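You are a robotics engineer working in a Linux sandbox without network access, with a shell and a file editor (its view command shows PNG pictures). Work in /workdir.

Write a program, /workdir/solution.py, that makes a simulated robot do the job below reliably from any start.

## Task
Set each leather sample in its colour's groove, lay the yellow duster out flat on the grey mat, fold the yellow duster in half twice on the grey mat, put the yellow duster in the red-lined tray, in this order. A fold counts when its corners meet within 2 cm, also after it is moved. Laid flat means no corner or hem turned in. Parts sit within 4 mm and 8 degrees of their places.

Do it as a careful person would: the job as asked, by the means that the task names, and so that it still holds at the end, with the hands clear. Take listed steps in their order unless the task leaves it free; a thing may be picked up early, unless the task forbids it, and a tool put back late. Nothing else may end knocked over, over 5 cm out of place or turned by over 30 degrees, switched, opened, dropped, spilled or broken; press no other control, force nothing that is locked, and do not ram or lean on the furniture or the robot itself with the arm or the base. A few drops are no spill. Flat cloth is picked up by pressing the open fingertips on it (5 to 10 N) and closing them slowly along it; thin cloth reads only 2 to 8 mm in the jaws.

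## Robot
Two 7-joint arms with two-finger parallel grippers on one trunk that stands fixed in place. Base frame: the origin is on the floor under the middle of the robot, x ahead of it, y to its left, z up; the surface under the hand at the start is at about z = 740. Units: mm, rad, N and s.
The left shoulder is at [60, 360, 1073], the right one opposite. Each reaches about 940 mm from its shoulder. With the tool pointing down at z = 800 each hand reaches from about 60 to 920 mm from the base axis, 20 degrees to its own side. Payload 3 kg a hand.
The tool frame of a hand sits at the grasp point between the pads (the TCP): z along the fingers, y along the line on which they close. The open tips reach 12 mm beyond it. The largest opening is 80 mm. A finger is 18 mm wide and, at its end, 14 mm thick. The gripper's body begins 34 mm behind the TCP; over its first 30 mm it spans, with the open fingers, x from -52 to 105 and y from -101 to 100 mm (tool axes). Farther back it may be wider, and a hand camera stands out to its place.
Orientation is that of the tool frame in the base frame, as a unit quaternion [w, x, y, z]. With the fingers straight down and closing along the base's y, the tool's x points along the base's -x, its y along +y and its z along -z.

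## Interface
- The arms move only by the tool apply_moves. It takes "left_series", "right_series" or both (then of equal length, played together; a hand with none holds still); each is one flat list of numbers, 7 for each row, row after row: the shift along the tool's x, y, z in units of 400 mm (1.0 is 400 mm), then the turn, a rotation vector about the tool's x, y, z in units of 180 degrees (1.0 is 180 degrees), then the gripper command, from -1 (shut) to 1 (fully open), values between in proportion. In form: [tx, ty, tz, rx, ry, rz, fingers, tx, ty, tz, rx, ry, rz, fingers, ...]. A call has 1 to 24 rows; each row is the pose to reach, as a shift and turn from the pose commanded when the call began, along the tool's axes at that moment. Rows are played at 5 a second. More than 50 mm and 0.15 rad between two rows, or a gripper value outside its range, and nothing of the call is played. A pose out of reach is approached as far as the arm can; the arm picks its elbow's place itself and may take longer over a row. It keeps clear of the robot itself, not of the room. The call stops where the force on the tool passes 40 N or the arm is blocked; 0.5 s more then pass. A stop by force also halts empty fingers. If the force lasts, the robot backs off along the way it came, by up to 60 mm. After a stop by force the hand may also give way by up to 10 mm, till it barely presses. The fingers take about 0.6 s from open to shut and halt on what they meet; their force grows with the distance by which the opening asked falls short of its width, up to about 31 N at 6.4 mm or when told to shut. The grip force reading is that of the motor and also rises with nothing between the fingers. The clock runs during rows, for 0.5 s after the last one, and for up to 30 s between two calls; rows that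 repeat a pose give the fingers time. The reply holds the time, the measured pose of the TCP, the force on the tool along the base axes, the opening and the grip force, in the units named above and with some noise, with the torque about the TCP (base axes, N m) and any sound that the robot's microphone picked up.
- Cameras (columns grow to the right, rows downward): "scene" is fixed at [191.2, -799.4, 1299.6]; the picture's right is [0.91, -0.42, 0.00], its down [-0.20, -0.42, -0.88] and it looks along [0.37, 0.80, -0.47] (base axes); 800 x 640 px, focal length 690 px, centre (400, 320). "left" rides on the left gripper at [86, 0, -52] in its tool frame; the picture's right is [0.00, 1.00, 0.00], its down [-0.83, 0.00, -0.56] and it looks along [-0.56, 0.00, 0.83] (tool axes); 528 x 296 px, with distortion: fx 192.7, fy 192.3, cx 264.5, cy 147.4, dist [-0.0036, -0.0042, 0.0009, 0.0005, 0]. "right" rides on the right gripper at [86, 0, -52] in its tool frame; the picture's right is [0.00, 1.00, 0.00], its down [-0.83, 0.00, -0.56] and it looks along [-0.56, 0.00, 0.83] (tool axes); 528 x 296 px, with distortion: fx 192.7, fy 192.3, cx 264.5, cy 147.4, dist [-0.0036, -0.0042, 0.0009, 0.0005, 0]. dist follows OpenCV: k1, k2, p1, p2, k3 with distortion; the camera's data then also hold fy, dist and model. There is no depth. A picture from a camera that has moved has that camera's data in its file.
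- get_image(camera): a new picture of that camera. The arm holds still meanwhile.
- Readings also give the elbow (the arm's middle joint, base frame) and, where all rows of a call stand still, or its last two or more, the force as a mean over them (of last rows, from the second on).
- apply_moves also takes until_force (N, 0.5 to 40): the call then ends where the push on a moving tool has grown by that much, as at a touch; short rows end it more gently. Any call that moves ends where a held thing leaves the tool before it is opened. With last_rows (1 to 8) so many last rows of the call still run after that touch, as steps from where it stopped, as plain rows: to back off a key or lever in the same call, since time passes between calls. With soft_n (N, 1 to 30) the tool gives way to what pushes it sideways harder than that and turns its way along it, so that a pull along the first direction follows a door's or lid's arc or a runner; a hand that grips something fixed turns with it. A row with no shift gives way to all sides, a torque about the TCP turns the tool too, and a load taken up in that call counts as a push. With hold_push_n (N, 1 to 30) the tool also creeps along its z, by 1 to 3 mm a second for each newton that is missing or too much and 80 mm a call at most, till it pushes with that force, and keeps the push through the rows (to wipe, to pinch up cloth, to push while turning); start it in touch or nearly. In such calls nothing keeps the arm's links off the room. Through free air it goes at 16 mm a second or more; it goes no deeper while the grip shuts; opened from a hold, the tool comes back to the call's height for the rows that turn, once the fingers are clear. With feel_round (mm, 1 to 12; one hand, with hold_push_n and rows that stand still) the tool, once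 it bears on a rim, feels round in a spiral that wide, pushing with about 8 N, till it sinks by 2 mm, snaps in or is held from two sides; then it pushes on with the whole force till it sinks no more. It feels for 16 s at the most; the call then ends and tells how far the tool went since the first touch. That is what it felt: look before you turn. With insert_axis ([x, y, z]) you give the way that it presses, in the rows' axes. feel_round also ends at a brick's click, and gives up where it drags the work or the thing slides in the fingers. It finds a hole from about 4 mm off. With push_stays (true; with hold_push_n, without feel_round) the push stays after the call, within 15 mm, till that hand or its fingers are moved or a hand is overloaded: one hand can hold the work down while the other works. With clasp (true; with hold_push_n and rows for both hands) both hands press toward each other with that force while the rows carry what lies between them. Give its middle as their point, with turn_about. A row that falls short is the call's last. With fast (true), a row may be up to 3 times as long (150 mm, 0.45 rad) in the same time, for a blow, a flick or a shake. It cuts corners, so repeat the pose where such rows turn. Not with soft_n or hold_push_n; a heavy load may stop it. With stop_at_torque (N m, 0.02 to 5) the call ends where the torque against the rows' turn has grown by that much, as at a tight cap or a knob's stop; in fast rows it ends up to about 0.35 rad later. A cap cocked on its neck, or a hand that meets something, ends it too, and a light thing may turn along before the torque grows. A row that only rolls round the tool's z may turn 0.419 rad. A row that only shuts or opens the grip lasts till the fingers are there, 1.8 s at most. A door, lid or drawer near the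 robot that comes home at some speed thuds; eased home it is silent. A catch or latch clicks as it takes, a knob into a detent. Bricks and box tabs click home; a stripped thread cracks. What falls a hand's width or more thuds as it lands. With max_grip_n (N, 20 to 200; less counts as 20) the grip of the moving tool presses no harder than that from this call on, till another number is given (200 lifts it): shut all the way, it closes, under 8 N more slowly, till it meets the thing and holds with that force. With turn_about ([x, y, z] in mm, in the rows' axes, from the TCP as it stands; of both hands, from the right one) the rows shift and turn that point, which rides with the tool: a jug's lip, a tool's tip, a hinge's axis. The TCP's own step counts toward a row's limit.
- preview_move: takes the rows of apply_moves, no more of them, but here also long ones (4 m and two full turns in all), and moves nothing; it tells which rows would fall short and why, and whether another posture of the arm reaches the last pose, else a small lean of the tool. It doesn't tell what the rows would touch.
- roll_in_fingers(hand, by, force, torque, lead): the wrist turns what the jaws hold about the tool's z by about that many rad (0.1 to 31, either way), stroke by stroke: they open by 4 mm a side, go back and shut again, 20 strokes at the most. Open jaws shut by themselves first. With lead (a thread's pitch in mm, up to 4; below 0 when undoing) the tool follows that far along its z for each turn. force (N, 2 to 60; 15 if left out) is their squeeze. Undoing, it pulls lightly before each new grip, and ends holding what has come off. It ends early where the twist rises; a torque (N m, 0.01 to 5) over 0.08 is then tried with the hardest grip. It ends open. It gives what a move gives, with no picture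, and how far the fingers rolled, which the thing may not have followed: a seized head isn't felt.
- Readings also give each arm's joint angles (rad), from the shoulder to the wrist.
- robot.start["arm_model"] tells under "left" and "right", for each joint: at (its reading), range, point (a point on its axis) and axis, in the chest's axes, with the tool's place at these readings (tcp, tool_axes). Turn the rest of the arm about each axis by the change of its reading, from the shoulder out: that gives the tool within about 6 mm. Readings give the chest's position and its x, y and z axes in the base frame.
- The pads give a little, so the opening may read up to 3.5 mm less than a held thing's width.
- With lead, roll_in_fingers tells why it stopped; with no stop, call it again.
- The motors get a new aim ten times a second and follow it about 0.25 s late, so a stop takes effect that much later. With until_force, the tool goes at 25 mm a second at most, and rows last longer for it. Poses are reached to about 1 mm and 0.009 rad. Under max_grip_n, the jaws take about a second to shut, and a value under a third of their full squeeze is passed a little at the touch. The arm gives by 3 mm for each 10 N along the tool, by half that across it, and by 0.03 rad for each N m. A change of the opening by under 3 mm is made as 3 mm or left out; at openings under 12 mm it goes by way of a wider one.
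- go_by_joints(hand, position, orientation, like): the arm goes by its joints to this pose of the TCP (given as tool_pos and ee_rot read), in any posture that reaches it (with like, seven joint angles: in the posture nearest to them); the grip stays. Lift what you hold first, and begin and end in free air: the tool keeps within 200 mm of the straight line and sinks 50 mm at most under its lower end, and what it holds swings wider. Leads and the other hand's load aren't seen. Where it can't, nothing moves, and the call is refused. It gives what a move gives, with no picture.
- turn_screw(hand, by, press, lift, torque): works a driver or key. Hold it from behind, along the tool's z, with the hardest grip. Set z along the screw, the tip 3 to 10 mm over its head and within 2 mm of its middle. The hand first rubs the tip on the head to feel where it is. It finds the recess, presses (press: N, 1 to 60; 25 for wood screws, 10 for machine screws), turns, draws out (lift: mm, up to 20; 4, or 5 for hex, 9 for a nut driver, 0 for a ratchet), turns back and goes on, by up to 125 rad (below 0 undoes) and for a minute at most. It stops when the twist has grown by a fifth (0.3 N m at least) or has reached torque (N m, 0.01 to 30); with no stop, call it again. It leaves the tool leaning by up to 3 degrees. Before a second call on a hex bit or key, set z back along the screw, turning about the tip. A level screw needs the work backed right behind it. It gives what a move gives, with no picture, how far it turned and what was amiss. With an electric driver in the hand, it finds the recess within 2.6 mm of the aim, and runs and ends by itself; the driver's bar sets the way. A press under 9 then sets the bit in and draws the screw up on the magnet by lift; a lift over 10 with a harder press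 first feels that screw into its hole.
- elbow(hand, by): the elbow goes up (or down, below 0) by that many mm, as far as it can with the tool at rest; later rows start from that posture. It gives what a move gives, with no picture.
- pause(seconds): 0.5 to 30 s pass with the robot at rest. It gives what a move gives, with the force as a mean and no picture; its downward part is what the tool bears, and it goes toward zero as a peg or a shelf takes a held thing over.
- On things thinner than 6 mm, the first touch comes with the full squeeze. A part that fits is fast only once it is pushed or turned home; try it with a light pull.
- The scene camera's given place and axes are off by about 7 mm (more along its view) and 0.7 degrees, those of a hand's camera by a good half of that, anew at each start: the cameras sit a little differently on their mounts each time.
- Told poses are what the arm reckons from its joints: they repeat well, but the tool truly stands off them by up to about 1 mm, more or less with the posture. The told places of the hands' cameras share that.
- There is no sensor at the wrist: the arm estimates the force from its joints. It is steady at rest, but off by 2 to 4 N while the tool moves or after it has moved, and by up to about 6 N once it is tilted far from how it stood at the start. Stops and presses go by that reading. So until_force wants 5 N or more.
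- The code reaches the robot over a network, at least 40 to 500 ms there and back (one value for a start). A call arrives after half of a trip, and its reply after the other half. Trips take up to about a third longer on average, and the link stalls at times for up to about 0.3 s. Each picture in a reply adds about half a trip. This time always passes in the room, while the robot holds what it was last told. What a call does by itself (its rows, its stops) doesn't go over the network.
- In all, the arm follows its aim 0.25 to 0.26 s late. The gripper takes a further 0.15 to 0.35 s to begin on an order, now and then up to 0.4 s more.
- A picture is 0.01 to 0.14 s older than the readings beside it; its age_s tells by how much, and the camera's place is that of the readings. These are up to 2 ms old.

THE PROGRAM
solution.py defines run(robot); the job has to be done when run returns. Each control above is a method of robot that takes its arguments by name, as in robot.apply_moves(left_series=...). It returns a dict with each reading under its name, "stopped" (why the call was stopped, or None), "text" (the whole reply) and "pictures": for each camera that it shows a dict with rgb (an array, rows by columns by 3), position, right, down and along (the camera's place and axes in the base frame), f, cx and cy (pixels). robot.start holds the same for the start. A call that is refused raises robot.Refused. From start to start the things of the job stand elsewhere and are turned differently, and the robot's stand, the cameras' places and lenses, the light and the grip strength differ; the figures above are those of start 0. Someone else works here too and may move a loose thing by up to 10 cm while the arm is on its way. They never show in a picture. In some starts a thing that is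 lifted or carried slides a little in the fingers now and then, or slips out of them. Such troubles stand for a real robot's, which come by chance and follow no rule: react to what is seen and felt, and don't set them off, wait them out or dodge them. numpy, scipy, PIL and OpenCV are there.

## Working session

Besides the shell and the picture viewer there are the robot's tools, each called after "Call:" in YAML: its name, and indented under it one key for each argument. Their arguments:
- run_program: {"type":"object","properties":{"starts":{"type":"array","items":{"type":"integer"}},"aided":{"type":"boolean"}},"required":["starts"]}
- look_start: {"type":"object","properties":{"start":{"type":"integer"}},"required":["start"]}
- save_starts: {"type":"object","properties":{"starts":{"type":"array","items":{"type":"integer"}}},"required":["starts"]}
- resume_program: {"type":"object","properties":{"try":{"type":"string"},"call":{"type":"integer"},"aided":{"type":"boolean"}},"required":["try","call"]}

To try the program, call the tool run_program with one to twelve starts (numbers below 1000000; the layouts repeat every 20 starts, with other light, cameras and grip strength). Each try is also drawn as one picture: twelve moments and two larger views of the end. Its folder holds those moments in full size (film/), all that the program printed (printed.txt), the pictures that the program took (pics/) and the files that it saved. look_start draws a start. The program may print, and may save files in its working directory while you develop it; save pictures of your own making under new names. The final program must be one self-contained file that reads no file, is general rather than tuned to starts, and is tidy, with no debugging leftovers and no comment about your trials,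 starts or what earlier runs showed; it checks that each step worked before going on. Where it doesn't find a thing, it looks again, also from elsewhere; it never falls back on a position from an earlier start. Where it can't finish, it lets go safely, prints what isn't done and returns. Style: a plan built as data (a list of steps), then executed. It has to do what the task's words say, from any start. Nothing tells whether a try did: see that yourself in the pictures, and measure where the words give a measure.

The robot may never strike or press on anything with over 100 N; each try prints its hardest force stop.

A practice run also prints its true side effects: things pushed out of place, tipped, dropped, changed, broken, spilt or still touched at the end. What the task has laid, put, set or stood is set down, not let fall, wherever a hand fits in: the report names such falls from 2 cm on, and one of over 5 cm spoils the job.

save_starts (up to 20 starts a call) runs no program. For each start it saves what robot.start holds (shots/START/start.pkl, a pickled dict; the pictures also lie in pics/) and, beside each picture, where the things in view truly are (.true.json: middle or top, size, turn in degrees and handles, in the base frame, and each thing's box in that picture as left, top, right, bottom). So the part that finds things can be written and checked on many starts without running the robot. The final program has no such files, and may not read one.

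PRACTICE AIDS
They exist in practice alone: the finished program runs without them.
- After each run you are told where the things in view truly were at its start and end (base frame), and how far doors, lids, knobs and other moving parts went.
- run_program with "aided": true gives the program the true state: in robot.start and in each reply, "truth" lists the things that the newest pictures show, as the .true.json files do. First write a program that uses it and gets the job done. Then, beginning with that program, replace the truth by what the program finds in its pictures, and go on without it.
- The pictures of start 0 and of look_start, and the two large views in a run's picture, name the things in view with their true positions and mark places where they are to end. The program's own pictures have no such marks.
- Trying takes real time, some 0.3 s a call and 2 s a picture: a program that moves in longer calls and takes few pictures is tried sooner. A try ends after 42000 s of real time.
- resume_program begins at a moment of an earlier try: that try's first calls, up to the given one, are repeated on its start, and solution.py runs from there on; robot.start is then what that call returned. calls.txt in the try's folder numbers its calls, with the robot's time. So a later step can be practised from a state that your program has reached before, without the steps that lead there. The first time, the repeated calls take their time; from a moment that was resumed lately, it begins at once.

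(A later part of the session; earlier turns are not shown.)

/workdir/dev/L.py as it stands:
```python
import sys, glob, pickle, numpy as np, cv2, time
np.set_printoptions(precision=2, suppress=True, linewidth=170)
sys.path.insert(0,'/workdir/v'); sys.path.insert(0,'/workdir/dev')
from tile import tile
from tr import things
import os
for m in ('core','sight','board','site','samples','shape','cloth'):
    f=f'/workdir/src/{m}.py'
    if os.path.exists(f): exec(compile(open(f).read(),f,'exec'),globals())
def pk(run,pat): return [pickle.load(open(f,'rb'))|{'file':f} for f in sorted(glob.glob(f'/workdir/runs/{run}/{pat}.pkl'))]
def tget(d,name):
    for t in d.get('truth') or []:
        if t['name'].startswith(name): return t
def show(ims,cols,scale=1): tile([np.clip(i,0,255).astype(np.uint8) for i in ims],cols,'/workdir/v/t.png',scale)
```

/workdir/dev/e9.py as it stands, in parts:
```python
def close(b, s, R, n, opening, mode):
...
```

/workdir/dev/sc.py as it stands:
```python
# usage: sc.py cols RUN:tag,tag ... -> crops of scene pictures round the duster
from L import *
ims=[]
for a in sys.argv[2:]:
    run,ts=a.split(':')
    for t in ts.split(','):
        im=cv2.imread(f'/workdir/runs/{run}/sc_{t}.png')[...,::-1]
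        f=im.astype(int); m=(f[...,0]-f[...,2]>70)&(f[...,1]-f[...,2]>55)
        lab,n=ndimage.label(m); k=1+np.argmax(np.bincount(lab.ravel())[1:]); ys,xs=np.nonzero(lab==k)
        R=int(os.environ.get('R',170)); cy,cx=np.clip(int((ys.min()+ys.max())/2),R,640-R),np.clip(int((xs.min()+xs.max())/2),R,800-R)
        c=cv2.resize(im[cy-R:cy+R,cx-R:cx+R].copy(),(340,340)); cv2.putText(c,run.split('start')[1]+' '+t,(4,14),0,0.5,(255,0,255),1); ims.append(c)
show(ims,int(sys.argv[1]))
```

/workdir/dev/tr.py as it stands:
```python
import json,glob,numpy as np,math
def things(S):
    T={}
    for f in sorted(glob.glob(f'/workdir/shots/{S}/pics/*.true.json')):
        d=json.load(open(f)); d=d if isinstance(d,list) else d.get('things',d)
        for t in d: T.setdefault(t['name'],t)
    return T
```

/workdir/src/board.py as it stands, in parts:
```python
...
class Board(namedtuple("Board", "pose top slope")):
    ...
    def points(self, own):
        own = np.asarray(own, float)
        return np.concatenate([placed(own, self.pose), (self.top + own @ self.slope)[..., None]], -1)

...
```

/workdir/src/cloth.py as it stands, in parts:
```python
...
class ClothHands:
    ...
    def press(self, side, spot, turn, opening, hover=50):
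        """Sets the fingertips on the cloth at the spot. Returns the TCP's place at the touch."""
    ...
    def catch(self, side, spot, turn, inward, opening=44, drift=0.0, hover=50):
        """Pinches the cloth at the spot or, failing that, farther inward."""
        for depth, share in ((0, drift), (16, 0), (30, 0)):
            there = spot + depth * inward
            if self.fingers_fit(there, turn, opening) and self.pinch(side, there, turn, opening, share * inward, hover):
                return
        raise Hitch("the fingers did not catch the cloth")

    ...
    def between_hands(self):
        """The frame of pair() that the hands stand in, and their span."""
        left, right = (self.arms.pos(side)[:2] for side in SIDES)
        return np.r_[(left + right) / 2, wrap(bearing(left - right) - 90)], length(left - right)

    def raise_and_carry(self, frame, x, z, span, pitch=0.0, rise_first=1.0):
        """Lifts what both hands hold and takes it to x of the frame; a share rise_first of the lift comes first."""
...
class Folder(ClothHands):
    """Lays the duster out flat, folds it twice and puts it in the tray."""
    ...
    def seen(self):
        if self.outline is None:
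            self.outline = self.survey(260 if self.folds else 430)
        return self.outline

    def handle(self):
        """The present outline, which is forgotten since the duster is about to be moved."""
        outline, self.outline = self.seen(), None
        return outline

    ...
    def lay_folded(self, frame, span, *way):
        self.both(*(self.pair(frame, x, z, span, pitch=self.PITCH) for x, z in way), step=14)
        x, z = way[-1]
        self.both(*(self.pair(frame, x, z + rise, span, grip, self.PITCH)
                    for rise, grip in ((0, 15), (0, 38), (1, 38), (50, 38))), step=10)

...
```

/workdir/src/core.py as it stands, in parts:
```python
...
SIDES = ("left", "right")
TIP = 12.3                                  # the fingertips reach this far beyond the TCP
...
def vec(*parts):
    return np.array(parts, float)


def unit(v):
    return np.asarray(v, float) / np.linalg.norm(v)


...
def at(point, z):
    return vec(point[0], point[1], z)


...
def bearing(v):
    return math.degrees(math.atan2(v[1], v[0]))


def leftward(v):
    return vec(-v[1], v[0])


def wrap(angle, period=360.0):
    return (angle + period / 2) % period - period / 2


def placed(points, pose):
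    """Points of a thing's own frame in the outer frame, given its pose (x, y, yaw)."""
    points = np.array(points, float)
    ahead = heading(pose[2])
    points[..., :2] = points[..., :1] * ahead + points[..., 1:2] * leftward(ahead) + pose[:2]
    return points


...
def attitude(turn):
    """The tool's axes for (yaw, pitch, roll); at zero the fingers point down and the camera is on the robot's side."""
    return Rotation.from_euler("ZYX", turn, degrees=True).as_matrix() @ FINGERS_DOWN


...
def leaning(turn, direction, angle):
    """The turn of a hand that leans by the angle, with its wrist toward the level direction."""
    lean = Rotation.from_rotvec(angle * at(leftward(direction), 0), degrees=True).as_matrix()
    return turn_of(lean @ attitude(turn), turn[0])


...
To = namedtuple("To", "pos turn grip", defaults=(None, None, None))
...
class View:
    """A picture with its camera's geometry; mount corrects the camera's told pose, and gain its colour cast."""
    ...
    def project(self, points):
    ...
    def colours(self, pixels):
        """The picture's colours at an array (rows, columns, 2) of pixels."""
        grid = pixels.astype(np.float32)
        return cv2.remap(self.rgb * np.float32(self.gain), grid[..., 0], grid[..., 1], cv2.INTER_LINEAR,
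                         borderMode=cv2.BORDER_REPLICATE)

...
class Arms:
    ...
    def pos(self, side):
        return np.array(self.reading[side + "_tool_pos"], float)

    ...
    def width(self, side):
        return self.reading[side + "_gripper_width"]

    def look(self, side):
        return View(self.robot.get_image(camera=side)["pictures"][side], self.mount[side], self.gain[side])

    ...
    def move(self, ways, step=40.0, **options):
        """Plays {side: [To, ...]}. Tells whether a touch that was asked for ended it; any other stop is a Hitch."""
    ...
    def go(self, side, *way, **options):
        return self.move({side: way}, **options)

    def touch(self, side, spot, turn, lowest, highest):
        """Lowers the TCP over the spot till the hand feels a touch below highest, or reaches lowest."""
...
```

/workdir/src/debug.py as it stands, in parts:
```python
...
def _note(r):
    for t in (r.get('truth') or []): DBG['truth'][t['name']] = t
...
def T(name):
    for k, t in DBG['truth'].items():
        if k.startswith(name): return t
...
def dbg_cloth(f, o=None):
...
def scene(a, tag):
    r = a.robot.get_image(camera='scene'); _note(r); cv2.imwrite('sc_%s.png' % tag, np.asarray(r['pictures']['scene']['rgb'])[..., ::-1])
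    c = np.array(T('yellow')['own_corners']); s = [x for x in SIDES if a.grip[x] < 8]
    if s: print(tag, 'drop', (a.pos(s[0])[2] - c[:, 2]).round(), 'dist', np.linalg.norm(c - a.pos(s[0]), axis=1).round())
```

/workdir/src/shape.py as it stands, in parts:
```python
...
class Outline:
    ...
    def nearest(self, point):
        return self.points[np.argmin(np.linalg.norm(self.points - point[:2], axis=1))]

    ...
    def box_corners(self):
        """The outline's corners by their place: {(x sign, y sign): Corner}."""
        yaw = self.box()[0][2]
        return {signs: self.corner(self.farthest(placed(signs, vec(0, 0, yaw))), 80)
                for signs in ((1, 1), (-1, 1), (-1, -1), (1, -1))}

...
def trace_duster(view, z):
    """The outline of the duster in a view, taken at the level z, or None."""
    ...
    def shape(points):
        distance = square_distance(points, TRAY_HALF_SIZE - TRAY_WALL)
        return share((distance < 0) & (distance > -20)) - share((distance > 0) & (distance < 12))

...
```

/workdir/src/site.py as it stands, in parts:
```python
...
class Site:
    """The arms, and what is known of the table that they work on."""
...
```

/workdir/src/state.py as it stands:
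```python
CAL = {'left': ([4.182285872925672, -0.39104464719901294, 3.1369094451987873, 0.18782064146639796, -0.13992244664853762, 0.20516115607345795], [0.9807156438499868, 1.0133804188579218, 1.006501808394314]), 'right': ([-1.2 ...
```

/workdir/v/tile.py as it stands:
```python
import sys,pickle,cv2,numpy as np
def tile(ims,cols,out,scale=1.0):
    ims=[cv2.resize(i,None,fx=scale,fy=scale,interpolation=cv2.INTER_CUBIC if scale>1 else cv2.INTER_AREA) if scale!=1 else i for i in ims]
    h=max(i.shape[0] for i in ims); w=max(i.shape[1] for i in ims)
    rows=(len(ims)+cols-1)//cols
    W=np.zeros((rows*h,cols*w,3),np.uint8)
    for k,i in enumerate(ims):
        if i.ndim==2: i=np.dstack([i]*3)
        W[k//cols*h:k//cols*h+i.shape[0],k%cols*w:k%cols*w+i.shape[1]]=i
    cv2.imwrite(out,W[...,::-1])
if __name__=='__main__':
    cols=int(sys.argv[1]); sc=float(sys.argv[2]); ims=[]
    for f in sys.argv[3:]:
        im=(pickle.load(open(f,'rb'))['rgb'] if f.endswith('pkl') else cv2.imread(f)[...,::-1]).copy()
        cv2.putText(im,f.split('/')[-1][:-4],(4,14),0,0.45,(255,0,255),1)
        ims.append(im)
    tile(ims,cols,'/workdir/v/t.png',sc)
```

```bash
cd /workdir/src; cat > x8.py <<'EOF'
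def resume(robot, folds):
    _note(robot.start)
    site = Site(robot); fo = Folder(site); a = site.arms
    for s in SIDES: a.mount[s], a.gain[s] = map(np.array, CAL[s])
    a.look('left')
    m = T('grey mat'); site.mat = vec(*m['top'][:2], wrap(m['yaw'], 90)); site.contact = {'left': 754.3, 'right': 754.3}
    B = T('grooved'); site.board = vec(*B['centre'][:2], B['yaw']); t = T('red-lined'); site.tray = vec(*t['centre'][:2], wrap(t['yaw'], 90))
    fo.folds = folds; fo.spot = np.array(T('yellow')['own_corners']).mean(0)[:2]
    return site, fo, a
def snap(fo, tag, side='left'):
    fo.arms.look(side, tag); dbg_cloth(fo); scene(fo.arms, tag)
def run(robot):
  try:
    site, fo, a = resume(robot, 1); self = fo
    outline, lane = self.handle(), self.lane()
    corners = outline.box_corners()
    hem, crease = (outline.nearest((corners[way, 1].tip + corners[way, -1].tip) / 2) for way in (-1, 1))
    across = unit(crease - hem)
    turns = {"left": (bearing(across), self.PITCH, 0), "right": (bearing(across) + 180, self.PITCH, 0)}
    scoop = leaning((bearing(across) - 90, 0, 0), -across, 3)
    a.move({"left": [To(at(hem - 40 * across, site.table + 110), scoop, 32)],
            "right": [To(at(crease - 250 * leftward(across), site.table + 160), turns["right"], 48)]})
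    self.catch("left", hem + 8 * across, scoop, across, 32, 0.6); snap(fo, 'scoop')
    here = a.pos('left')
    a.go('left', To(at(hem + 8 * across, site.table + 50)), step=10); snap(fo, 'lift')
    a.go('left', To(turn=turns['left'])); snap(fo, 'twist')
    self.catch("right", crease - 12 * across, turns["right"], -across, 44, hover=40); snap(fo, 'both', 'right')
    span = self.between_hands()[1] + 2
    self.raise_and_carry(lane, -150, 165, span, self.PITCH); snap(fo, 'hang')
    self.lay_folded(lane, span, (-150, 164), (0, 41), (75, 24))
    self.spot, self.folds = placed(vec(10, 0), lane), 2
    fo.seen()
  except Exception as e: print(traceback.format_exc()[-400:])
  print(robot.pause(seconds=0.5)['time_s'], round(_time.time() - _T0))
EOF
./build.sh core.py sight.py board.py site.py samples.py shape.py cloth.py debug.py state.py x8.py
```

```text
built
```

Call:
resume_program:
  try: "046_start13"
  call: 131
  aided: true

```text
start 13: the program ran to its end; ended at 343 s after 32 calls; force stops 0; side effects: duster is still touched; picture: runs/047_start13/film.png
truly, at the start (base frame, mm): grooved sample board middle [350.0, -280.0, 748.0], turned 75.0 degrees; tan leather sample middle [614.0, -340.0, 745.0], turned -93.0 degrees; black leather sample middle [512.0, -381.0, 745.0], turned -87.0 degrees; red leather sample middle [638.0, -387.0, 745.0], turned -76.0 degrees; teal leather sample middle [519.0, -248.0, 747.0], turned 5.0 degrees; brown studded leather sample middle [637.0, -441.0, 745.0], turned -74.0 degrees; silver glitter leather sample middle [499.0, -322.0, 745.0], turned -89.0 degrees; pink glitter leather sample middle [606.0, -272.0, 745.0], turned 128.0 degrees; yellow duster middle [657.0, 306.0, 757.0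], its own corners [[749.0, 354.0, 741.0], [752.0, 270.0, 741.0], [562.0, 304.0, 742.0], [643.0, 391.0, 741.0]], 26% lying open; grey mat top [467.0, -40.0, 742.0], turned 90.0 degrees; cloth tray top [369.0, 273.0, 744.0], turned -94.0 degrees; sample leaflet middle [813.0, -261.0, 873.0], turned -88.0 degrees; red-lined tray middle [369.0, 273.0, 752.0], turned -94.0 degrees; folded teal t-shirt middle [423.0, -602.0, 771.0], turned -89.0 degrees
truly, at the end (base frame, mm): grooved sample board middle [350.0, -280.0, 748.0], turned 75.0 degrees; tan leather sample middle [614.0, -340.0, 745.0], turned -93.0 degrees; black leather sample middle [512.0, -381.0, 745.0], turned -87.0 degrees; red leather sample middle [638.0, -387.0, 745.0], turned -76.0 degrees; teal leather sample middle [519.0, -248.0, 747.0], turned 5.0 degrees; brown studded leather sample middle [637.0, -441.0, 745.0], turned -74.0 degrees; silver glitter leather sample middle [499.0, -322.0, 745.0], turned -89.0 degrees; pink glitter leather sample middle [606.0, -272.0, 745.0], turned 128.0 degrees; yellow duster middle [445.0, 0.0, 769.0], its own corners [[408.0, -127.0, 745.0], [394.0, 122.0, 745.0], [351.0, 83.0, 743.0], [381.0, -95.0, 743.0]], 38% lying open; grey mat top [467.0, -40.0, 742.0], turned 90.0 degrees; cloth tray top [369.0, 273.0, 744.0], turned -94.0 degrees; red-lined tray middle [369.0, 273.0, 752.0], turned -94.0 degrees; sample leaflet middle [813.0, -261.0, 873.0], turned -88.0 degrees
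[2 t304 open 0.50 cov 0.49 box 150 299@-22,39 dent 4 fl 4 3 7 1 z 1 1 2 1 gaps 2 8]
z1.5 w2.0 [3 t318 open 0.51 z 1 1 2 1 gaps 4 9]
scoop drop [22. 22. 21. 22.] dist [150. 149. 146. 143.]
[4 t319 open 0.49 z 1 1 1 1 gaps 8 17]
lift drop [46. 46. 46. 46.] dist [157. 152. 149. 148.]
[5 t322 open 0.51 z 3 2 1 1 gaps 36 38]
twist drop [45. 46. 47. 47.] dist [156. 153. 135. 131.]
z1.7 w0.0 z3.2 w2.0 [6 t339 open 0.46 z 4 1 1 1 gaps 28 39]
both drop [44. 47. 47. 47.] dist [152. 150. 132. 130.]
SHORT left raise_and_carry [317.  57. 905.] [376.  -0. 835.] 
SHORT right raise_and_carry [317. -60. 905.] [491.   1. 835.] 
[7 t340 open 0.38 z 3 3 1 1 gaps 37 57]
hang drop [90. 90. 92. 92.] dist [159. 154. 127. 135.]
STOP 341.7 ['both:1408', 'lay_folded:1663', 'run:1808', '<module>:75'] stopped in row 2 (left hand): the arm was blocked (arm near the other arm); the commanded pose is now the meas
ir in pairs] for side in SIDES}, step)
    ~~~~~~~~~~~~~~^^^^^^^^^^^^^^^^^^^^^^^^^^^^^^^^^^^^^^^^^^^^^^^^^^^^^^^^^^^^^^^^
  File "solution.py", line 1717, in move
    r = _move(self, ways, *a, **k)
  File "solution.py", line 257, in move
    raise Hitch(stopped)
<run_path>.Hitch: stopped in row 2 (left hand): the arm was blocked (arm near the other arm); the commanded pose is now the measured one

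342.8 569
```

```bash
cd /workdir; ls runs/047_start13; cat > dev/hv.py <<'EOF'
# usage: hv.py cols RUN:n,n -> raw hand pictures
from L import *
ims=[]
for a in sys.argv[2:]:
    run,ns=a.split(':')
    for n in ns.split(','):
        d=pk(run,'%03d_*'%int(n))[0]; im=np.asarray(d['rgb']).copy(); cv2.putText(im,d['file'].split('/')[-1][:-4],(4,14),0,0.5,(255,60,255),1); ims.append(im)
show(ims,int(sys.argv[1]))
EOF
cd dev; python3 hv.py 2 047_start13:3,4,5,6; cp ../v/t.png ../v/t1.png; R=90 python3 sc.py 3 047_start13:scoop,lift,twist
```

```text
000_l_resume.pkl
001_l_run.pkl
002_l_run.pkl
003_l_scoop.pkl
004_l_lift.pkl
005_l_twist.pkl
006_r_both.pkl
007_l_hang.pkl
calls.txt
film
film.png
pics
printed.txt
sc_both.png
sc_hang.png
sc_lift.png
sc_scoop.png
sc_twist.png
solution.py
```

View /workdir/v/t1.png

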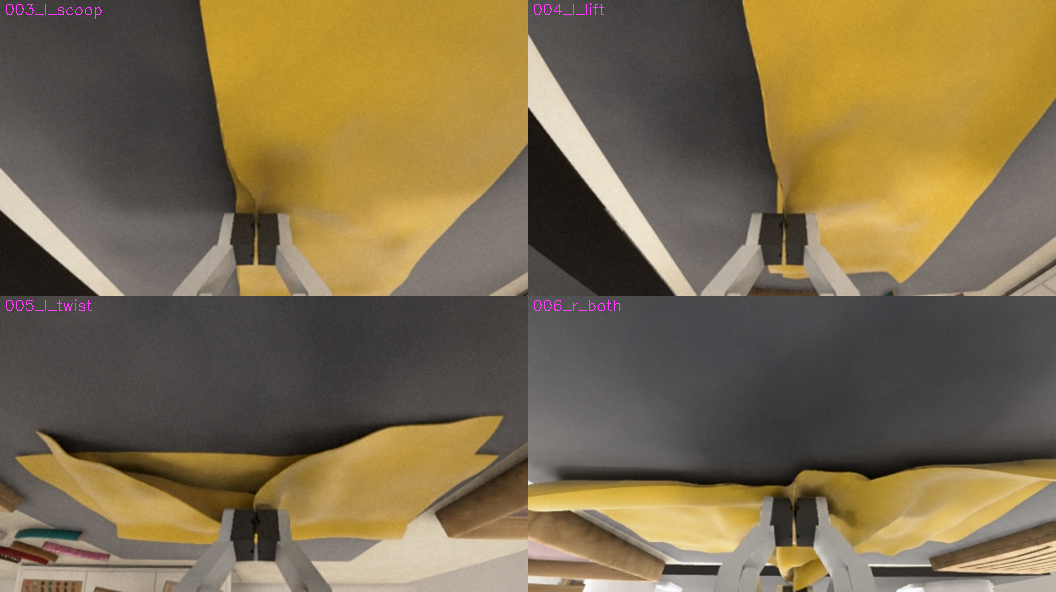

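View /workdir/v/t.png

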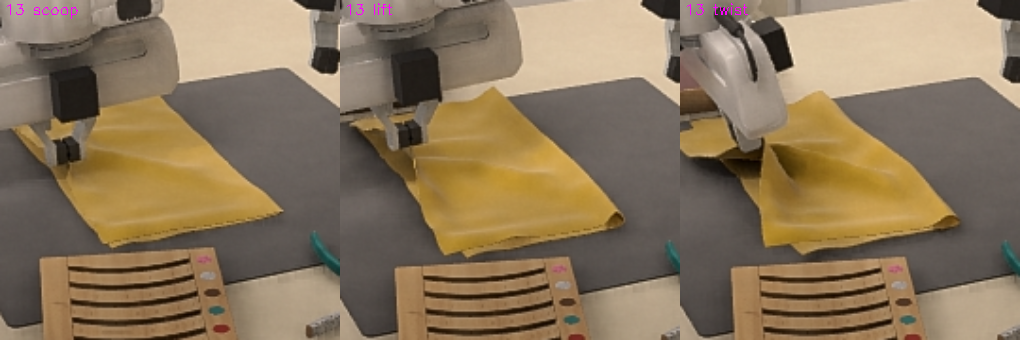

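```bash
cd /workdir/src; python3 - <<'EOF'
s=open('x8.py').read()
i=s.index('def run(robot)')
open('xr.py','w').write(s[:i])
open('x8.py','w').write('''def close(fo, side, start, turn, opening):
    widths = list(np.linspace(opening, 10, 1 + round((opening - 10) / 4))[1:]) + [10, 10, 0, 0, 0, 0]
    rises = [0] * (len(widths) - 4) + [3, 6, 8, 9]
    rub = 0.6 * attitude(turn)[:, 0]
    fo.arms.go(side, *(To(start + rub * (-1) ** i + (0, 0, rise), turn, width) for i, (width, rise) in enumerate(zip(widths, rises))))
    print('w%.1f' % fo.arms.width(side), end=' ')
def run(robot):
  try:
    site, fo, a = resume(robot, 1); self = fo
    outline, lane = self.handle(), self.lane()
    corners = outline.box_corners()
    hem, crease = (outline.nearest((corners[way, 1].tip + corners[way, -1].tip) / 2) for way in (-1, 1))
    across = unit(crease - hem)
    turns = {"left": (bearing(across), self.PITCH, 0), "right": (bearing(across) + 180, self.PITCH, 0)}
    up = (bearing(across), 0, 0); lean = (bearing(across), -8, 0)
    a.move({"left": [To(at(hem - 40 * across, site.table + 110), up, 44)],
            "right": [To(at(crease - 250 * leftward(across), site.table + 160), turns["right"], 44)]})
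    p = self.press('left', hem, up, 44); print('z', p[2] - site.contact['left'], a.reading['left_ft_force'])
    q = p + at(18 * across, -0.5)
    a.go('left', To(p - (0, 0, 0.5)), To(q), step=4); snap(fo, 'drag'); print(a.pos('left') - p, a.reading['left_ft_force'])
    q = q + TIP * (attitude(up)[:, 2] - attitude(lean)[:, 2]) + (0, 0, -1.3)
    a.go('left', To(q, lean)); snap(fo, 'lean'); print(a.pos('left') - p, a.reading['left_ft_force'])
    close(fo, 'left', q, lean, 44); snap(fo, 'pinch')
    a.go('left', To(a.pos('left') + at(-10 * across, 8), turns['left']), step=10); snap(fo, 'lift')
    self.catch("right", crease - 12 * across, turns["right"], -across, 44, hover=40); snap(fo, 'both', 'right')
    span = self.between_hands()[1] + 2; print('span', span)
    self.raise_and_carry(lane, -130, 165, span, self.PITCH); snap(fo, 'hang')
    self.lay_folded(lane, span, (-130, 164), (10, 41), (75, 24))
    self.spot, self.folds = placed(vec(10, 0), lane), 2
    fo.seen()
  except Exception as e: print(traceback.format_exc()[-400:])
  print(robot.pause(seconds=0.5)['time_s'], round(_time.time() - _T0))
''')
EOF
cat > b.sh <<'EOF'
#!/bin/bash
cd /workdir/src; ./build.sh core.py sight.py board.py site.py samples.py shape.py cloth.py debug.py state.py xr.py "$@"
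EOF
chmod +x b.sh; ./b.sh x8.py
```

```text
built
```

Call:
resume_program:
  try: "046_start13"
  call: 131
  aided: true

```text
start 13: the program ran to its end; ended at 357 s after 37 calls; force stops 0; side effects: none; picture: runs/048_start13/film.png
truly, at the start (base frame, mm): grooved sample board middle [350.0, -280.0, 748.0], turned 75.0 degrees; tan leather sample middle [614.0, -340.0, 745.0], turned -93.0 degrees; black leather sample middle [512.0, -381.0, 745.0], turned -87.0 degrees; red leather sample middle [638.0, -387.0, 745.0], turned -76.0 degrees; teal leather sample middle [519.0, -248.0, 747.0], turned 5.0 degrees; brown studded leather sample middle [637.0, -441.0, 745.0], turned -74.0 degrees; silver glitter leather sample middle [499.0, -322.0, 745.0], turned -89.0 degrees; pink glitter leather sample middle [606.0, -272.0, 745.0], turned 128.0 degrees; yellow duster middle [657.0, 306.0, 757.0], its own corners [[749.0, 354.0, 741.0], [752.0, 270.0, 741.0], [562.0, 304.0, 742.0], [643.0, 391.0, 741.0]], 26% lying open; grey mat top [467.0, -40.0, 742.0], turned 90.0 degrees; cloth tray top [369.0, 273.0, 744.0], turned -94.0 degrees; sample leaflet middle [813.0, -261.0, 873.0], turned -88.0 degrees; red-lined tray middle [369.0, 273.0, 752.0], turned -94.0 degrees; folded teal t-shirt middle [423.0, -602.0, 771.0], turned -89.0 degrees
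truly, at the end (base frame, mm): grooved sample board middle [350.0, -280.0, 748.0], turned 75.0 degrees; tan leather sample middle [614.0, -340.0, 745.0], turned -93.0 degrees; black leather sample middle [512.0, -381.0, 745.0], turned -87.0 degrees; red leather sample middle [638.0, -387.0, 745.0], turned -76.0 degrees; teal leather sample middle [519.0, -248.0, 747.0], turned 5.0 degrees; brown studded leather sample middle [637.0, -441.0, 745.0], turned -74.0 degrees; silver glitter leather sample middle [499.0, -322.0, 745.0], turned -89.0 degrees; pink glitter leather sample middle [606.0, -272.0, 745.0], turned 128.0 degrees; yellow duster middle [459.0, -36.0, 751.0], its own corners [[433.0, -79.0, 743.0], [440.0, -42.0, 742.0], [415.0, 57.0, 745.0], [424.0, 56.0, 743.0]], 31% lying open; grey mat top [467.0, -40.0, 742.0], turned 90.0 degrees; cloth tray top [369.0, 273.0, 744.0], turned -94.0 degrees; folded teal t-shirt middle [423.0, -602.0, 771.0], turned -89.0 degrees; folded teal t-shirt middle [426.0, -598.0, 750.0], turned -91.0 degrees; red-lined tray middle [369.0, 273.0, 752.0], turned -94.0 degrees; blue-lined tray middle [632.0, -605.0, 750.0], turned -90.0 degrees; sample leaflet middle [813.0, -261.0, 873.0], turned -88.0 degrees
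[2 t304 open 0.50 cov 0.49 box 150 299@-23,39 dent 5 fl 4 3 7 1 z 1 1 2 1 gaps 2 8]
z 1.7000000000000455 [1.2, 2.0, 1.1]
[3 t316 open 0.50 z 1 1 2 1 gaps 5 9]
[18.  -0.2  0.2] [-0.5, 1.3, 2.4]
[4 t318 open 0.50 z 1 1 2 1 gaps 5 9]
[15.9  0.9  0.5] [0.3, 0.4, 2.4]
w2.0 [5 t322 open 0.51 z 3 2 1 1 gaps 18 23]
pinch drop [18. 19. 20. 20.] dist [150. 146. 129. 129.]
[6 t324 open 0.50 z 3 2 1 1 gaps 22 22]
lift drop [26. 27. 28. 28.] dist [151. 146. 128. 132.]
z3.0 w2.0 [7 t332 open 0.48 z 3 2 1 1 gaps 22 23]
both drop [26. 27. 28. 28.] dist [149. 147. 126. 130.]
span 133.03434664239754
[8 t337 open 0.16 z 1 1 23 23 gaps 6 39 138 145 165 171]
hang drop [162. 162. 140. 140.] dist [236. 218. 141. 140.]
untwist [2.84, -0.92, -2.007, 1.686, -0.545, 1.37, 0.974] [0.508, 0.517, 0.093, 1.71, 0.18, 1.264, 0.508] None
[9 t355 open 0.31 cov 0.31 box 179 210@-3,5 dent 34 fl 2 8 7 14 z 1 0 3 1 gaps 9 38 99 102 135 137]
356.8 89
```

```bash
cd /workdir/dev; python3 hv.py 2 048_start13:3,4,5,6; cp ../v/t.png ../v/t1.png; R=90 python3 sc.py 3 048_start13:drag,pinch,both,hang
```

```text
(no output)
```

View /workdir/v/t1.png

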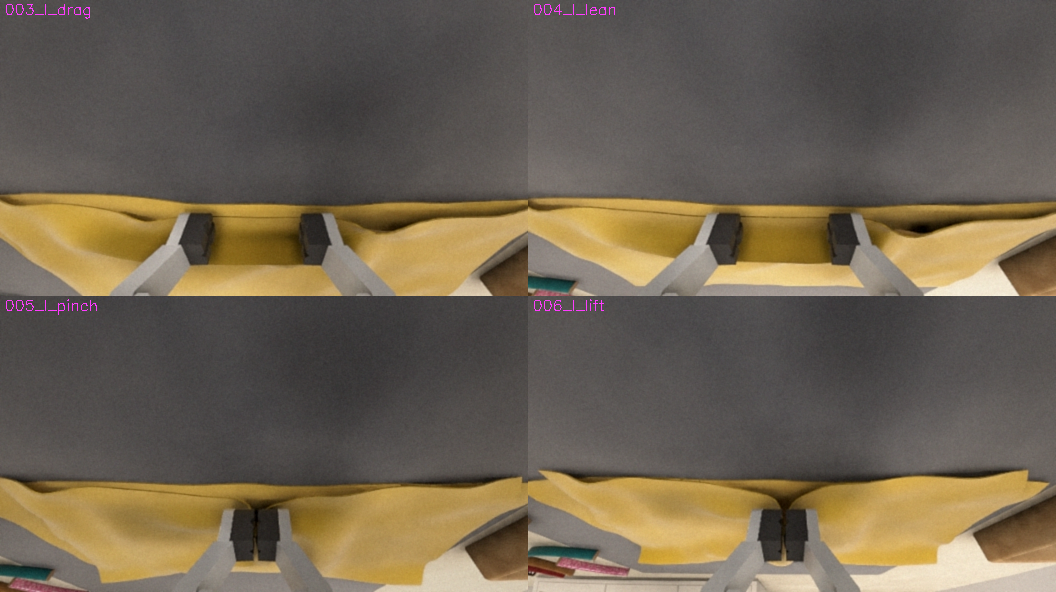

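View /workdir/v/t.png

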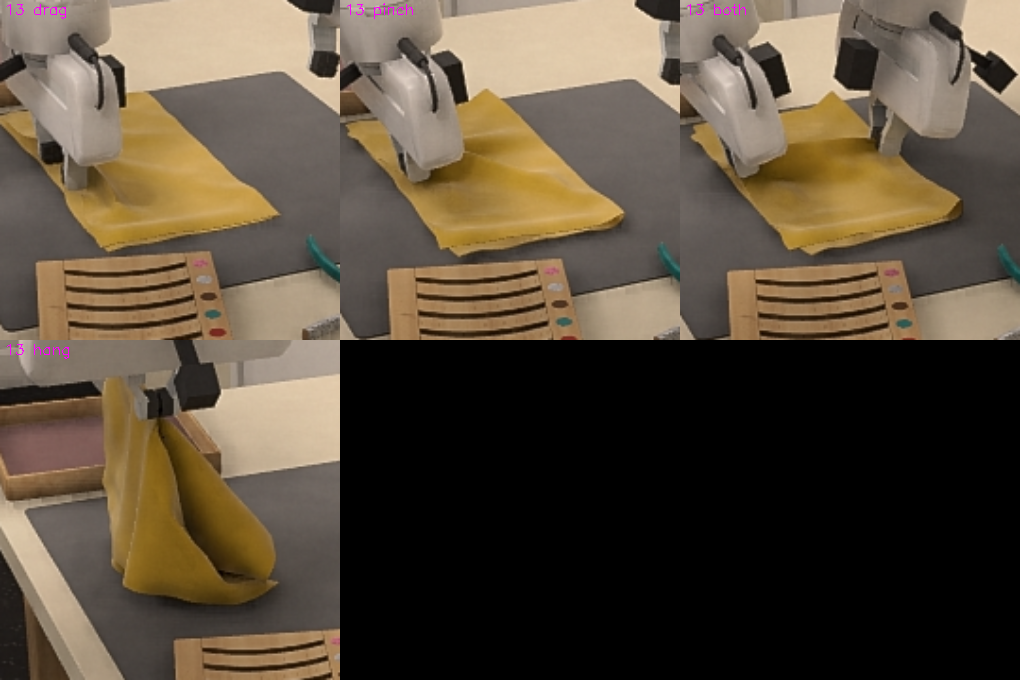

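```bash
cd /workdir/src; python3 - <<'EOF'
s=open('x8.py').read()
s=s.replace("lean = (bearing(across), -8, 0)","lean = (bearing(across), -13, 0)")
s=s.replace("p = self.press('left', hem, up, 44)","p = self.press('left', hem - 4 * across, up, 44)")
s=s.replace("q = p + at(18 * across, -0.5)","q = p + at(27 * across, -0.5)")
s=s.replace("+ (0, 0, -1.3)","+ (0, 0, -0.5)")
s=s.replace("a.go('left', To(q, lean)); snap","a.go('left', To(q, lean)); q = a.touch('left', q, lean, q[2] - 4, q[2] + 8) - (0, 0, 1.3); snap")
s=s.replace("at(-10 * across, 8), turns['left'])","at(-14 * across, 8), turns['left'])")
open('x8.py','w').write(s)
EOF
./b.sh x8.py
```

```text
built
```

Call:
resume_program:
  try: "046_start13"
  call: 131
  aided: true

```text
start 13: the program ran to its end; ended at 359 s after 40 calls; force stops 0; side effects: none; picture: runs/049_start13/film.png
truly, at the start (base frame, mm): grooved sample board middle [350.0, -280.0, 748.0], turned 75.0 degrees; tan leather sample middle [614.0, -340.0, 745.0], turned -93.0 degrees; black leather sample middle [512.0, -381.0, 745.0], turned -87.0 degrees; red leather sample middle [638.0, -387.0, 745.0], turned -76.0 degrees; teal leather sample middle [519.0, -248.0, 747.0], turned 5.0 degrees; brown studded leather sample middle [637.0, -441.0, 745.0], turned -74.0 degrees; silver glitter leather sample middle [499.0, -322.0, 745.0], turned -89.0 degrees; pink glitter leather sample middle [606.0, -272.0, 745.0], turned 128.0 degrees; yellow duster middle [657.0, 306.0, 757.0], its own corners [[749.0, 354.0, 741.0], [752.0, 270.0, 741.0], [562.0, 304.0, 742.0], [643.0, 391.0, 741.0]], 26% lying open; grey mat top [467.0, -40.0, 742.0], turned 90.0 degrees; cloth tray top [369.0, 273.0, 744.0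], turned -94.0 degrees; sample leaflet middle [813.0, -261.0, 873.0], turned -88.0 degrees; red-lined tray middle [369.0, 273.0, 752.0], turned -94.0 degrees; folded teal t-shirt middle [423.0, -602.0, 771.0], turned -89.0 degrees
truly, at the end (base frame, mm): grooved sample board middle [350.0, -280.0, 748.0], turned 75.0 degrees; tan leather sample middle [614.0, -340.0, 745.0], turned -93.0 degrees; black leather sample middle [512.0, -381.0, 745.0], turned -87.0 degrees; red leather sample middle [638.0, -387.0, 745.0], turned -76.0 degrees; teal leather sample middle [519.0, -248.0, 747.0], turned 5.0 degrees; brown studded leather sample middle [637.0, -441.0, 745.0], turned -74.0 degrees; silver glitter leather sample middle [499.0, -322.0, 745.0], turned -89.0 degrees; pink glitter leather sample middle [606.0, -272.0, 745.0], turned 128.0 degrees; yellow duster middle [455.0, -50.0, 755.0], its own corners [[430.0, -72.0, 743.0], [423.0, -16.0, 744.0], [383.0, -28.0, 743.0], [416.0, 11.0, 743.0]], 24% lying open; grey mat top [467.0, -40.0, 742.0], turned 90.0 degrees; cloth tray top [369.0, 273.0, 744.0], turned -94.0 degrees; folded teal t-shirt middle [423.0, -602.0, 771.0], turned -89.0 degrees; folded teal t-shirt middle [426.0, -598.0, 750.0], turned -91.0 degrees; blue-lined tray middle [632.0, -605.0, 750.0], turned -90.0 degrees; sample leaflet middle [813.0, -261.0, 873.0], turned -88.0 degrees; red-lined tray middle [369.0, 273.0, 752.0], turned -94.0 degrees
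[2 t304 open 0.50 cov 0.50 box 151 299@-23,39 dent 3 fl 4 4 6 1 z 1 1 2 1 gaps 2 8]
z 1.900000000000091 [1.5, 2.1, 1.3]
[3 t318 open 0.51 z 1 1 2 1 gaps 10 12]
[26.8  0.5 -0.1] [0.6, 1.7, 1.4]
[4 t320 open 0.51 z 1 1 2 1 gaps 9 12]
[24.9  0.1  1.1] [-0.4, 1.4, 0.6]
w0.0 [5 t323 open 0.51 z 1 1 2 1 gaps 6 10]
pinch drop [22. 22. 20. 22.] dist [150. 144. 137. 141.]
[6 t324 open 0.51 z 1 1 2 1 gaps 6 10]
lift drop [29. 29. 28. 29.] dist [151. 144. 137. 141.]
z3.1 w2.0 [7 t333 open 0.48 z 1 1 2 2 gaps 8 9]
both drop [29. 29. 28. 28.] dist [151. 146. 138. 143.]
span 133.4167797505326
[8 t338 open 0.16 z 1 2 1 1 gaps 46 62 65 91 106 129]
hang drop [162. 161. 162. 162.] dist [239. 200. 183. 185.]
untwist [2.845, -0.895, -2.026, 1.698, -0.525, 1.347, 0.967] [0.517, 0.513, 0.082, 1.716, 0.187, 1.255, 0.503] None
[10 t358 open 0.24 cov 0.23 box 179 163@-18,1 dent 26 fl 15 37 3 27 z 1 2 1 1 gaps 28 42 51 56 64 84]
359.1 88
```

```bash
cd /workdir/dev; cat > hz.py <<'EOF'
# usage: hz.py cols RUN:n,n -> zoomed hand pictures round the fingers
from L import *
ims=[]
for a in sys.argv[2:]:
    run,ns=a.split(':')
    for n in ns.split(','):
        d=pk(run,'%03d_*'%int(n))[0]; im=cv2.resize(np.asarray(d['rgb'])[160:296,134:394],None,fx=2,fy=2,interpolation=cv2.INTER_CUBIC); cv2.putText(im,d['file'].split('/')[-1][:-4],(4,14),0,0.5,(255,60,255),1); ims.append(im)
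show(ims,int(sys.argv[1]))
EOF
python3 hz.py 2 049_start13:3,4,5,6 048_start13:3,4
```

```text
(no output)
```

View /workdir/v/t.png

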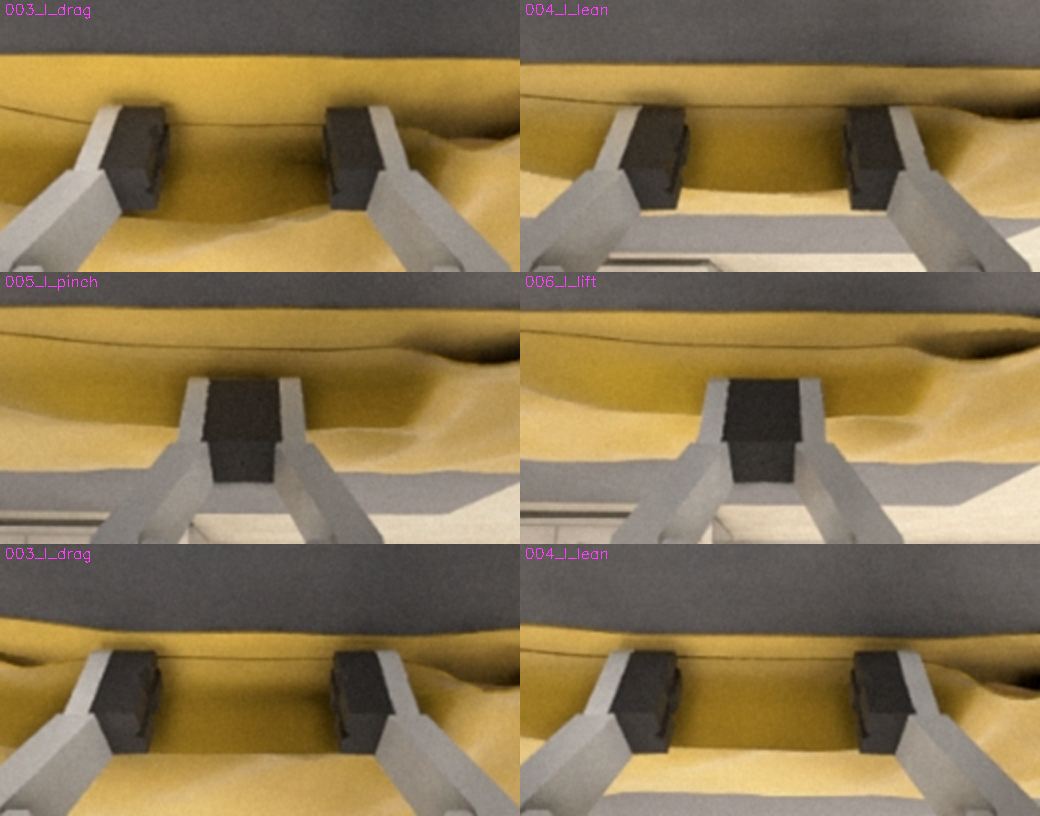

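```bash
cd /workdir/dev; cat > e22.py <<'EOF'
from L import *
for run,n in (('049_start13',3),('049_start13',4),('049_start13',5),('049_start13',6),('048_start13',3)):
    d=pk(run,'%03d_*'%n)[0]; v=View(d,d['mount'],d['gain']); r=d['reading']; p=np.array(r['left_tool_pos']); w,x,y,z=r['left_ee_rot']; A=Rotation.from_quat([x,y,z,w]).as_matrix()
    print(run,n,p,'tip px',v.project(p+np.array([(9,22,12.3),(-9,22,12.3)])@A.T).round(1).tolist())
    xs=np.arange(-40,20,0.5); pts=np.array([(p[0]+t,p[1],744) for t in xs]); c=v.colours(v.project(pts)[None])[0][:,0]
    print(' '.join('%d:%d'%(t,k) for t,k in zip(xs[::3],c[::3])))
d=pk('049_start13','002_*')[0]; o=trace_duster(View(d,d['mount'],d['gain']),744); print(o.points[(abs(o.points[:,1]-0)<4)], tget(d,'yellow')['own_corners'])
EOF
python3 e22.py
```

```text
049_start13 3 [391.5  -0.9 756.1] tip px [[300.2, 207.0], [296.5, 228.7]]
-40:81 -38:79 -37:78 -35:83 -34:80 -32:81 -31:82 -29:81 -28:82 -26:82 -25:75 -23:83 -22:175 -20:212 -19:211 -17:211 -16:207 -14:205 -13:202 -11:202 -10:196 -8:197 -7:190 -5:189 -4:192 -2:182 -1:176 0:170 2:161 3:133 5:146 6:146 8:139 9:130 11:126 12:119 14:117 15:114 17:113 18:111
049_start13 4 [389.6  -1.3 757.3] tip px [[301.5, 207.5], [297.7, 229.2]]
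-40:89 -38:88 -37:87 -35:86 -34:88 -32:85 -31:86 -29:87 -28:84 -26:84 -25:79 -23:78 -22:124 -20:180 -19:184 -17:182 -16:181 -14:184 -13:183 -11:179 -10:177 -8:172 -7:170 -5:165 -4:164 -2:146 -1:119 0:137 2:142 3:141 5:142 6:138 8:136 9:135 11:136 12:138 14:136 15:134 17:134 18:134
049_start13 5 [389.5  -1.1 764.5] tip px [[300.0, 207.0], [296.4, 228.8]]
-40:75 -38:75 -37:82 -35:78 -34:77 -32:79 -31:78 -29:74 -28:74 -26:74 -25:75 -23:75 -22:96 -20:161 -19:174 -17:171 -16:170 -14:168 -13:167 -11:170 -10:167 -8:164 -7:160 -5:161 -4:146 -2:115 -1:130 0:130 2:126 3:120 5:113 6:108 8:98 9:84 11:74 12:66 14:60 15:59 17:51 18:46
049_start13 6 [376.1  -1.2 772. ] tip px [[300.5, 206.8], [296.8, 228.5]]
-40:81 -38:81 -37:80 -35:83 -34:82 -32:80 -31:82 -29:84 -28:83 -26:83 -25:84 -23:81 -22:78 -20:76 -19:79 -17:79 -16:81 -14:78 -13:76 -11:75 -10:76 -8:113 -7:173 -5:186 -4:186 -2:181 -1:176 0:172 2:168 3:163 5:161 6:158 8:156 9:146 11:133 12:149 14:156 15:155 17:158 18:156
048_start13 3 [387.1  -1.6 756.2] tip px [[300.6, 207.7], [296.9, 229.5]]
-40:78 -38:81 -37:78 -35:78 -34:80 -32:81 -31:79 -29:78 -28:79 -26:81 -25:75 -23:75 -22:73 -20:72 -19:72 -17:72 -16:70 -14:69 -13:81 -11:159 -10:195 -8:191 -7:186 -5:180 -4:176 -2:164 -1:154 0:165 2:166 3:162 5:160 6:156 8:150 9:137 11:128 12:118 14:113 15:109 17:106 18:111
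[[369.12   3.16]
 [369.12   1.16]
 [369.12  -0.84]
 [369.12  -2.84]
 [517.62  -2.34]
 [517.62  -0.34]
 [517.62   1.66]
 [517.61   3.66]] [[376.0, -151.0, 743.0], [370.0, 146.0, 743.0], [371.0, 145.0, 744.0], [371.0, -145.0, 743.0]]
```

```bash
cd /workdir/src; python3 - <<'EOF'
s=open('x8.py').read()
i=s.index("    q = q + TIP"); j=s.index("    self.catch(\"right\"")
s=s[:i]+'''    a.go('left', To(q + (0, 0, 6)), To(at(hem + 4 * across, q[2] + 6)), step=12); snap(fo, 'back')
    q = a.touch('left', hem + 4 * across, up, q[2] - 6, q[2] + 6) - (0, 0, 1.3); print('z', q[2] + 1.3 - 754.3)
    close(fo, 'left', q, up, 44); snap(fo, 'pinch')
    a.go('left', To(a.pos('left') + (0, 0, 8), turns['left']), step=10); snap(fo, 'lift')
'''+s[j:]
s=s.replace("self.between_hands()[1] + 2","self.between_hands()[1] - 2")
open('x8.py','w').write(s)
EOF
./b.sh x8.py
```

```text
built
```

Call:
resume_program:
  try: "046_start13"
  call: 131
  aided: true

```text
start 13: the program ran to its end; ended at 360 s after 40 calls; force stops 0; side effects: none; picture: runs/050_start13/film.png
truly, at the start (base frame, mm): grooved sample board middle [350.0, -280.0, 748.0], turned 75.0 degrees; tan leather sample middle [614.0, -340.0, 745.0], turned -93.0 degrees; black leather sample middle [512.0, -381.0, 745.0], turned -87.0 degrees; red leather sample middle [638.0, -387.0, 745.0], turned -76.0 degrees; teal leather sample middle [519.0, -248.0, 747.0], turned 5.0 degrees; brown studded leather sample middle [637.0, -441.0, 745.0], turned -74.0 degrees; silver glitter leather sample middle [499.0, -322.0, 745.0], turned -89.0 degrees; pink glitter leather sample middle [606.0, -272.0, 745.0], turned 128.0 degrees; yellow duster middle [657.0, 306.0, 757.0], its own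 corners [[749.0, 354.0, 741.0], [752.0, 270.0, 741.0], [562.0, 304.0, 742.0], [643.0, 391.0, 741.0]], 26% lying open; grey mat top [467.0, -40.0, 742.0], turned 90.0 degrees; cloth tray top [369.0, 273.0, 744.0], turned -94.0 degrees; sample leaflet middle [813.0, -261.0, 873.0], turned -88.0 degrees; red-lined tray middle [369.0, 273.0, 752.0], turned -94.0 degrees; folded teal t-shirt middle [423.0, -602.0, 771.0], turned -89.0 degrees
truly, at the end (base frame, mm): grooved sample board middle [350.0, -280.0, 748.0], turned 75.0 degrees; tan leather sample middle [614.0, -340.0, 745.0], turned -93.0 degrees; black leather sample middle [512.0, -381.0, 745.0], turned -87.0 degrees; red leather sample middle [638.0, -387.0, 745.0], turned -76.0 degrees; teal leather sample middle [519.0, -248.0, 747.0], turned 5.0 degrees; brown studded leather sample middle [637.0, -441.0, 745.0], turned -74.0 degrees; silver glitter leather sample middle [499.0, -322.0, 745.0], turned -89.0 degrees; pink glitter leather sample middle [606.0, -272.0, 745.0], turned 128.0 degrees; yellow duster middle [455.0, -47.0, 756.0], its own corners [[387.0, -86.0, 763.0], [434.0, -42.0, 744.0], [428.0, -31.0, 743.0], [398.0, -10.0, 742.0]], 22% lying open; grey mat top [467.0, -40.0, 742.0], turned 90.0 degrees; cloth tray top [369.0, 273.0, 744.0], turned -94.0 degrees; folded teal t-shirt middle [423.0, -602.0, 771.0], turned -89.0 degrees; folded teal t-shirt middle [426.0, -598.0, 750.0], turned -91.0 degrees; blue-lined tray middle [632.0, -605.0, 750.0], turned -90.0 degrees; sample leaflet middle [813.0, -261.0, 873.0], turned -88.0 degrees; red-lined tray middle [369.0, 273.0, 752.0], turned -94.0 degrees
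[2 t304 open 0.50 cov 0.49 box 150 300@-23,39 dent 3 fl 4 3 7 1 z 1 1 2 1 gaps 2 8]
z 1.8000000000000682 [1.7, 1.9, 1.0]
[3 t317 open 0.50 z 1 1 2 1 gaps 5 9]
[26.2  0.5  0. ] [-0.5, 1.6, 3.1]
[4 t319 open 0.50 z 1 1 2 1 gaps 5 8]
z -0.09999999999990905
w0.0 [5 t324 open 0.50 z 1 1 2 1 gaps 5 8]
pinch drop [18. 18. 17. 18.] dist [147. 146. 142. 140.]
[6 t325 open 0.50 z 1 1 2 1 gaps 5 8]
lift drop [27. 27. 26. 27.] dist [149. 146. 142. 142.]
z3.3 w2.0 [7 t333 open 0.48 z 1 1 2 2 gaps 7 9]
both drop [27. 27. 26. 26.] dist [149. 148. 142. 142.]
span 132.7083516341879
[8 t339 open 0.16 z 1 1 2 1 gaps 31 44 64 68 75 75]
hang drop [162. 162. 161. 162.] dist [231. 211. 195. 186.]
untwist [2.827, -0.925, -1.998, 1.693, -0.552, 1.363, 0.979] [0.501, 0.513, 0.094, 1.717, 0.187, 1.257, 0.506] None
[10 t359 open 0.22 cov 0.21 box 175 144@-17,0 dent 25 fl 13 24 4 18 z 21 2 1 0 gaps 13 37 48 67 71 80]
360.2 78
```

```bash
cd /workdir/dev; python3 hz.py 2 050_start13:3,4,5,6; sed -i "s/for run,n in .*/for run,n in (('050_start13',3),('050_start13',4),('050_start13',5)):/" e22.py; python3 e22.py
```

```text
050_start13 3 [390.8  -1.3 756.1] tip px [[300.4, 207.0], [296.7, 228.7]]
-40:86 -38:87 -37:86 -35:92 -34:89 -32:89 -31:88 -29:89 -28:89 -26:90 -25:83 -23:83 -22:85 -20:84 -19:86 -17:82 -16:81 -14:81 -13:81 -11:82 -10:78 -8:79 -7:75 -5:72 -4:83 -2:143 -1:185 0:182 2:180 3:141 5:148 6:151 8:144 9:137 11:131 12:126 14:124 15:116 17:112 18:106
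050_start13 4 [373.6  -1.1 761.1] tip px [[300.9, 207.8], [297.2, 229.5]]
-40:78 -38:77 -37:81 -35:79 -34:84 -32:82 -31:81 -29:82 -28:82 -26:80 -25:82 -23:80 -22:80 -20:82 -19:82 -17:82 -16:78 -14:80 -13:79 -11:77 -10:78 -8:76 -7:76 -5:75 -4:74 -2:74 -1:69 0:67 2:67 3:67 5:67 6:57 8:47 9:50 11:99 12:140 14:141 15:145 17:148 18:143
050_start13 5 [373.1  -1.5 761.4] tip px [[300.3, 208.1], [296.7, 229.8]]
-40:78 -38:77 -37:79 -35:79 -34:79 -32:78 -31:78 -29:78 -28:74 -26:78 -25:75 -23:74 -22:78 -20:72 -19:74 -17:70 -16:70 -14:67 -13:63 -11:65 -10:58 -8:52 -7:46 -5:33 -4:29 -2:26 -1:26 0:29 2:40 3:40 5:40 6:45 8:44 9:46 11:44 12:45 14:47 15:52 17:52 18:50
[[369.12   3.16]
 [369.12   1.16]
 [369.12  -0.84]
 [369.12  -2.84]
 [517.62  -2.34]
 [517.62  -0.34]
 [517.62   1.66]
 [517.61   3.66]] [[376.0, -151.0, 743.0], [370.0, 146.0, 743.0], [371.0, 145.0, 744.0], [371.0, -145.0, 743.0]]
```

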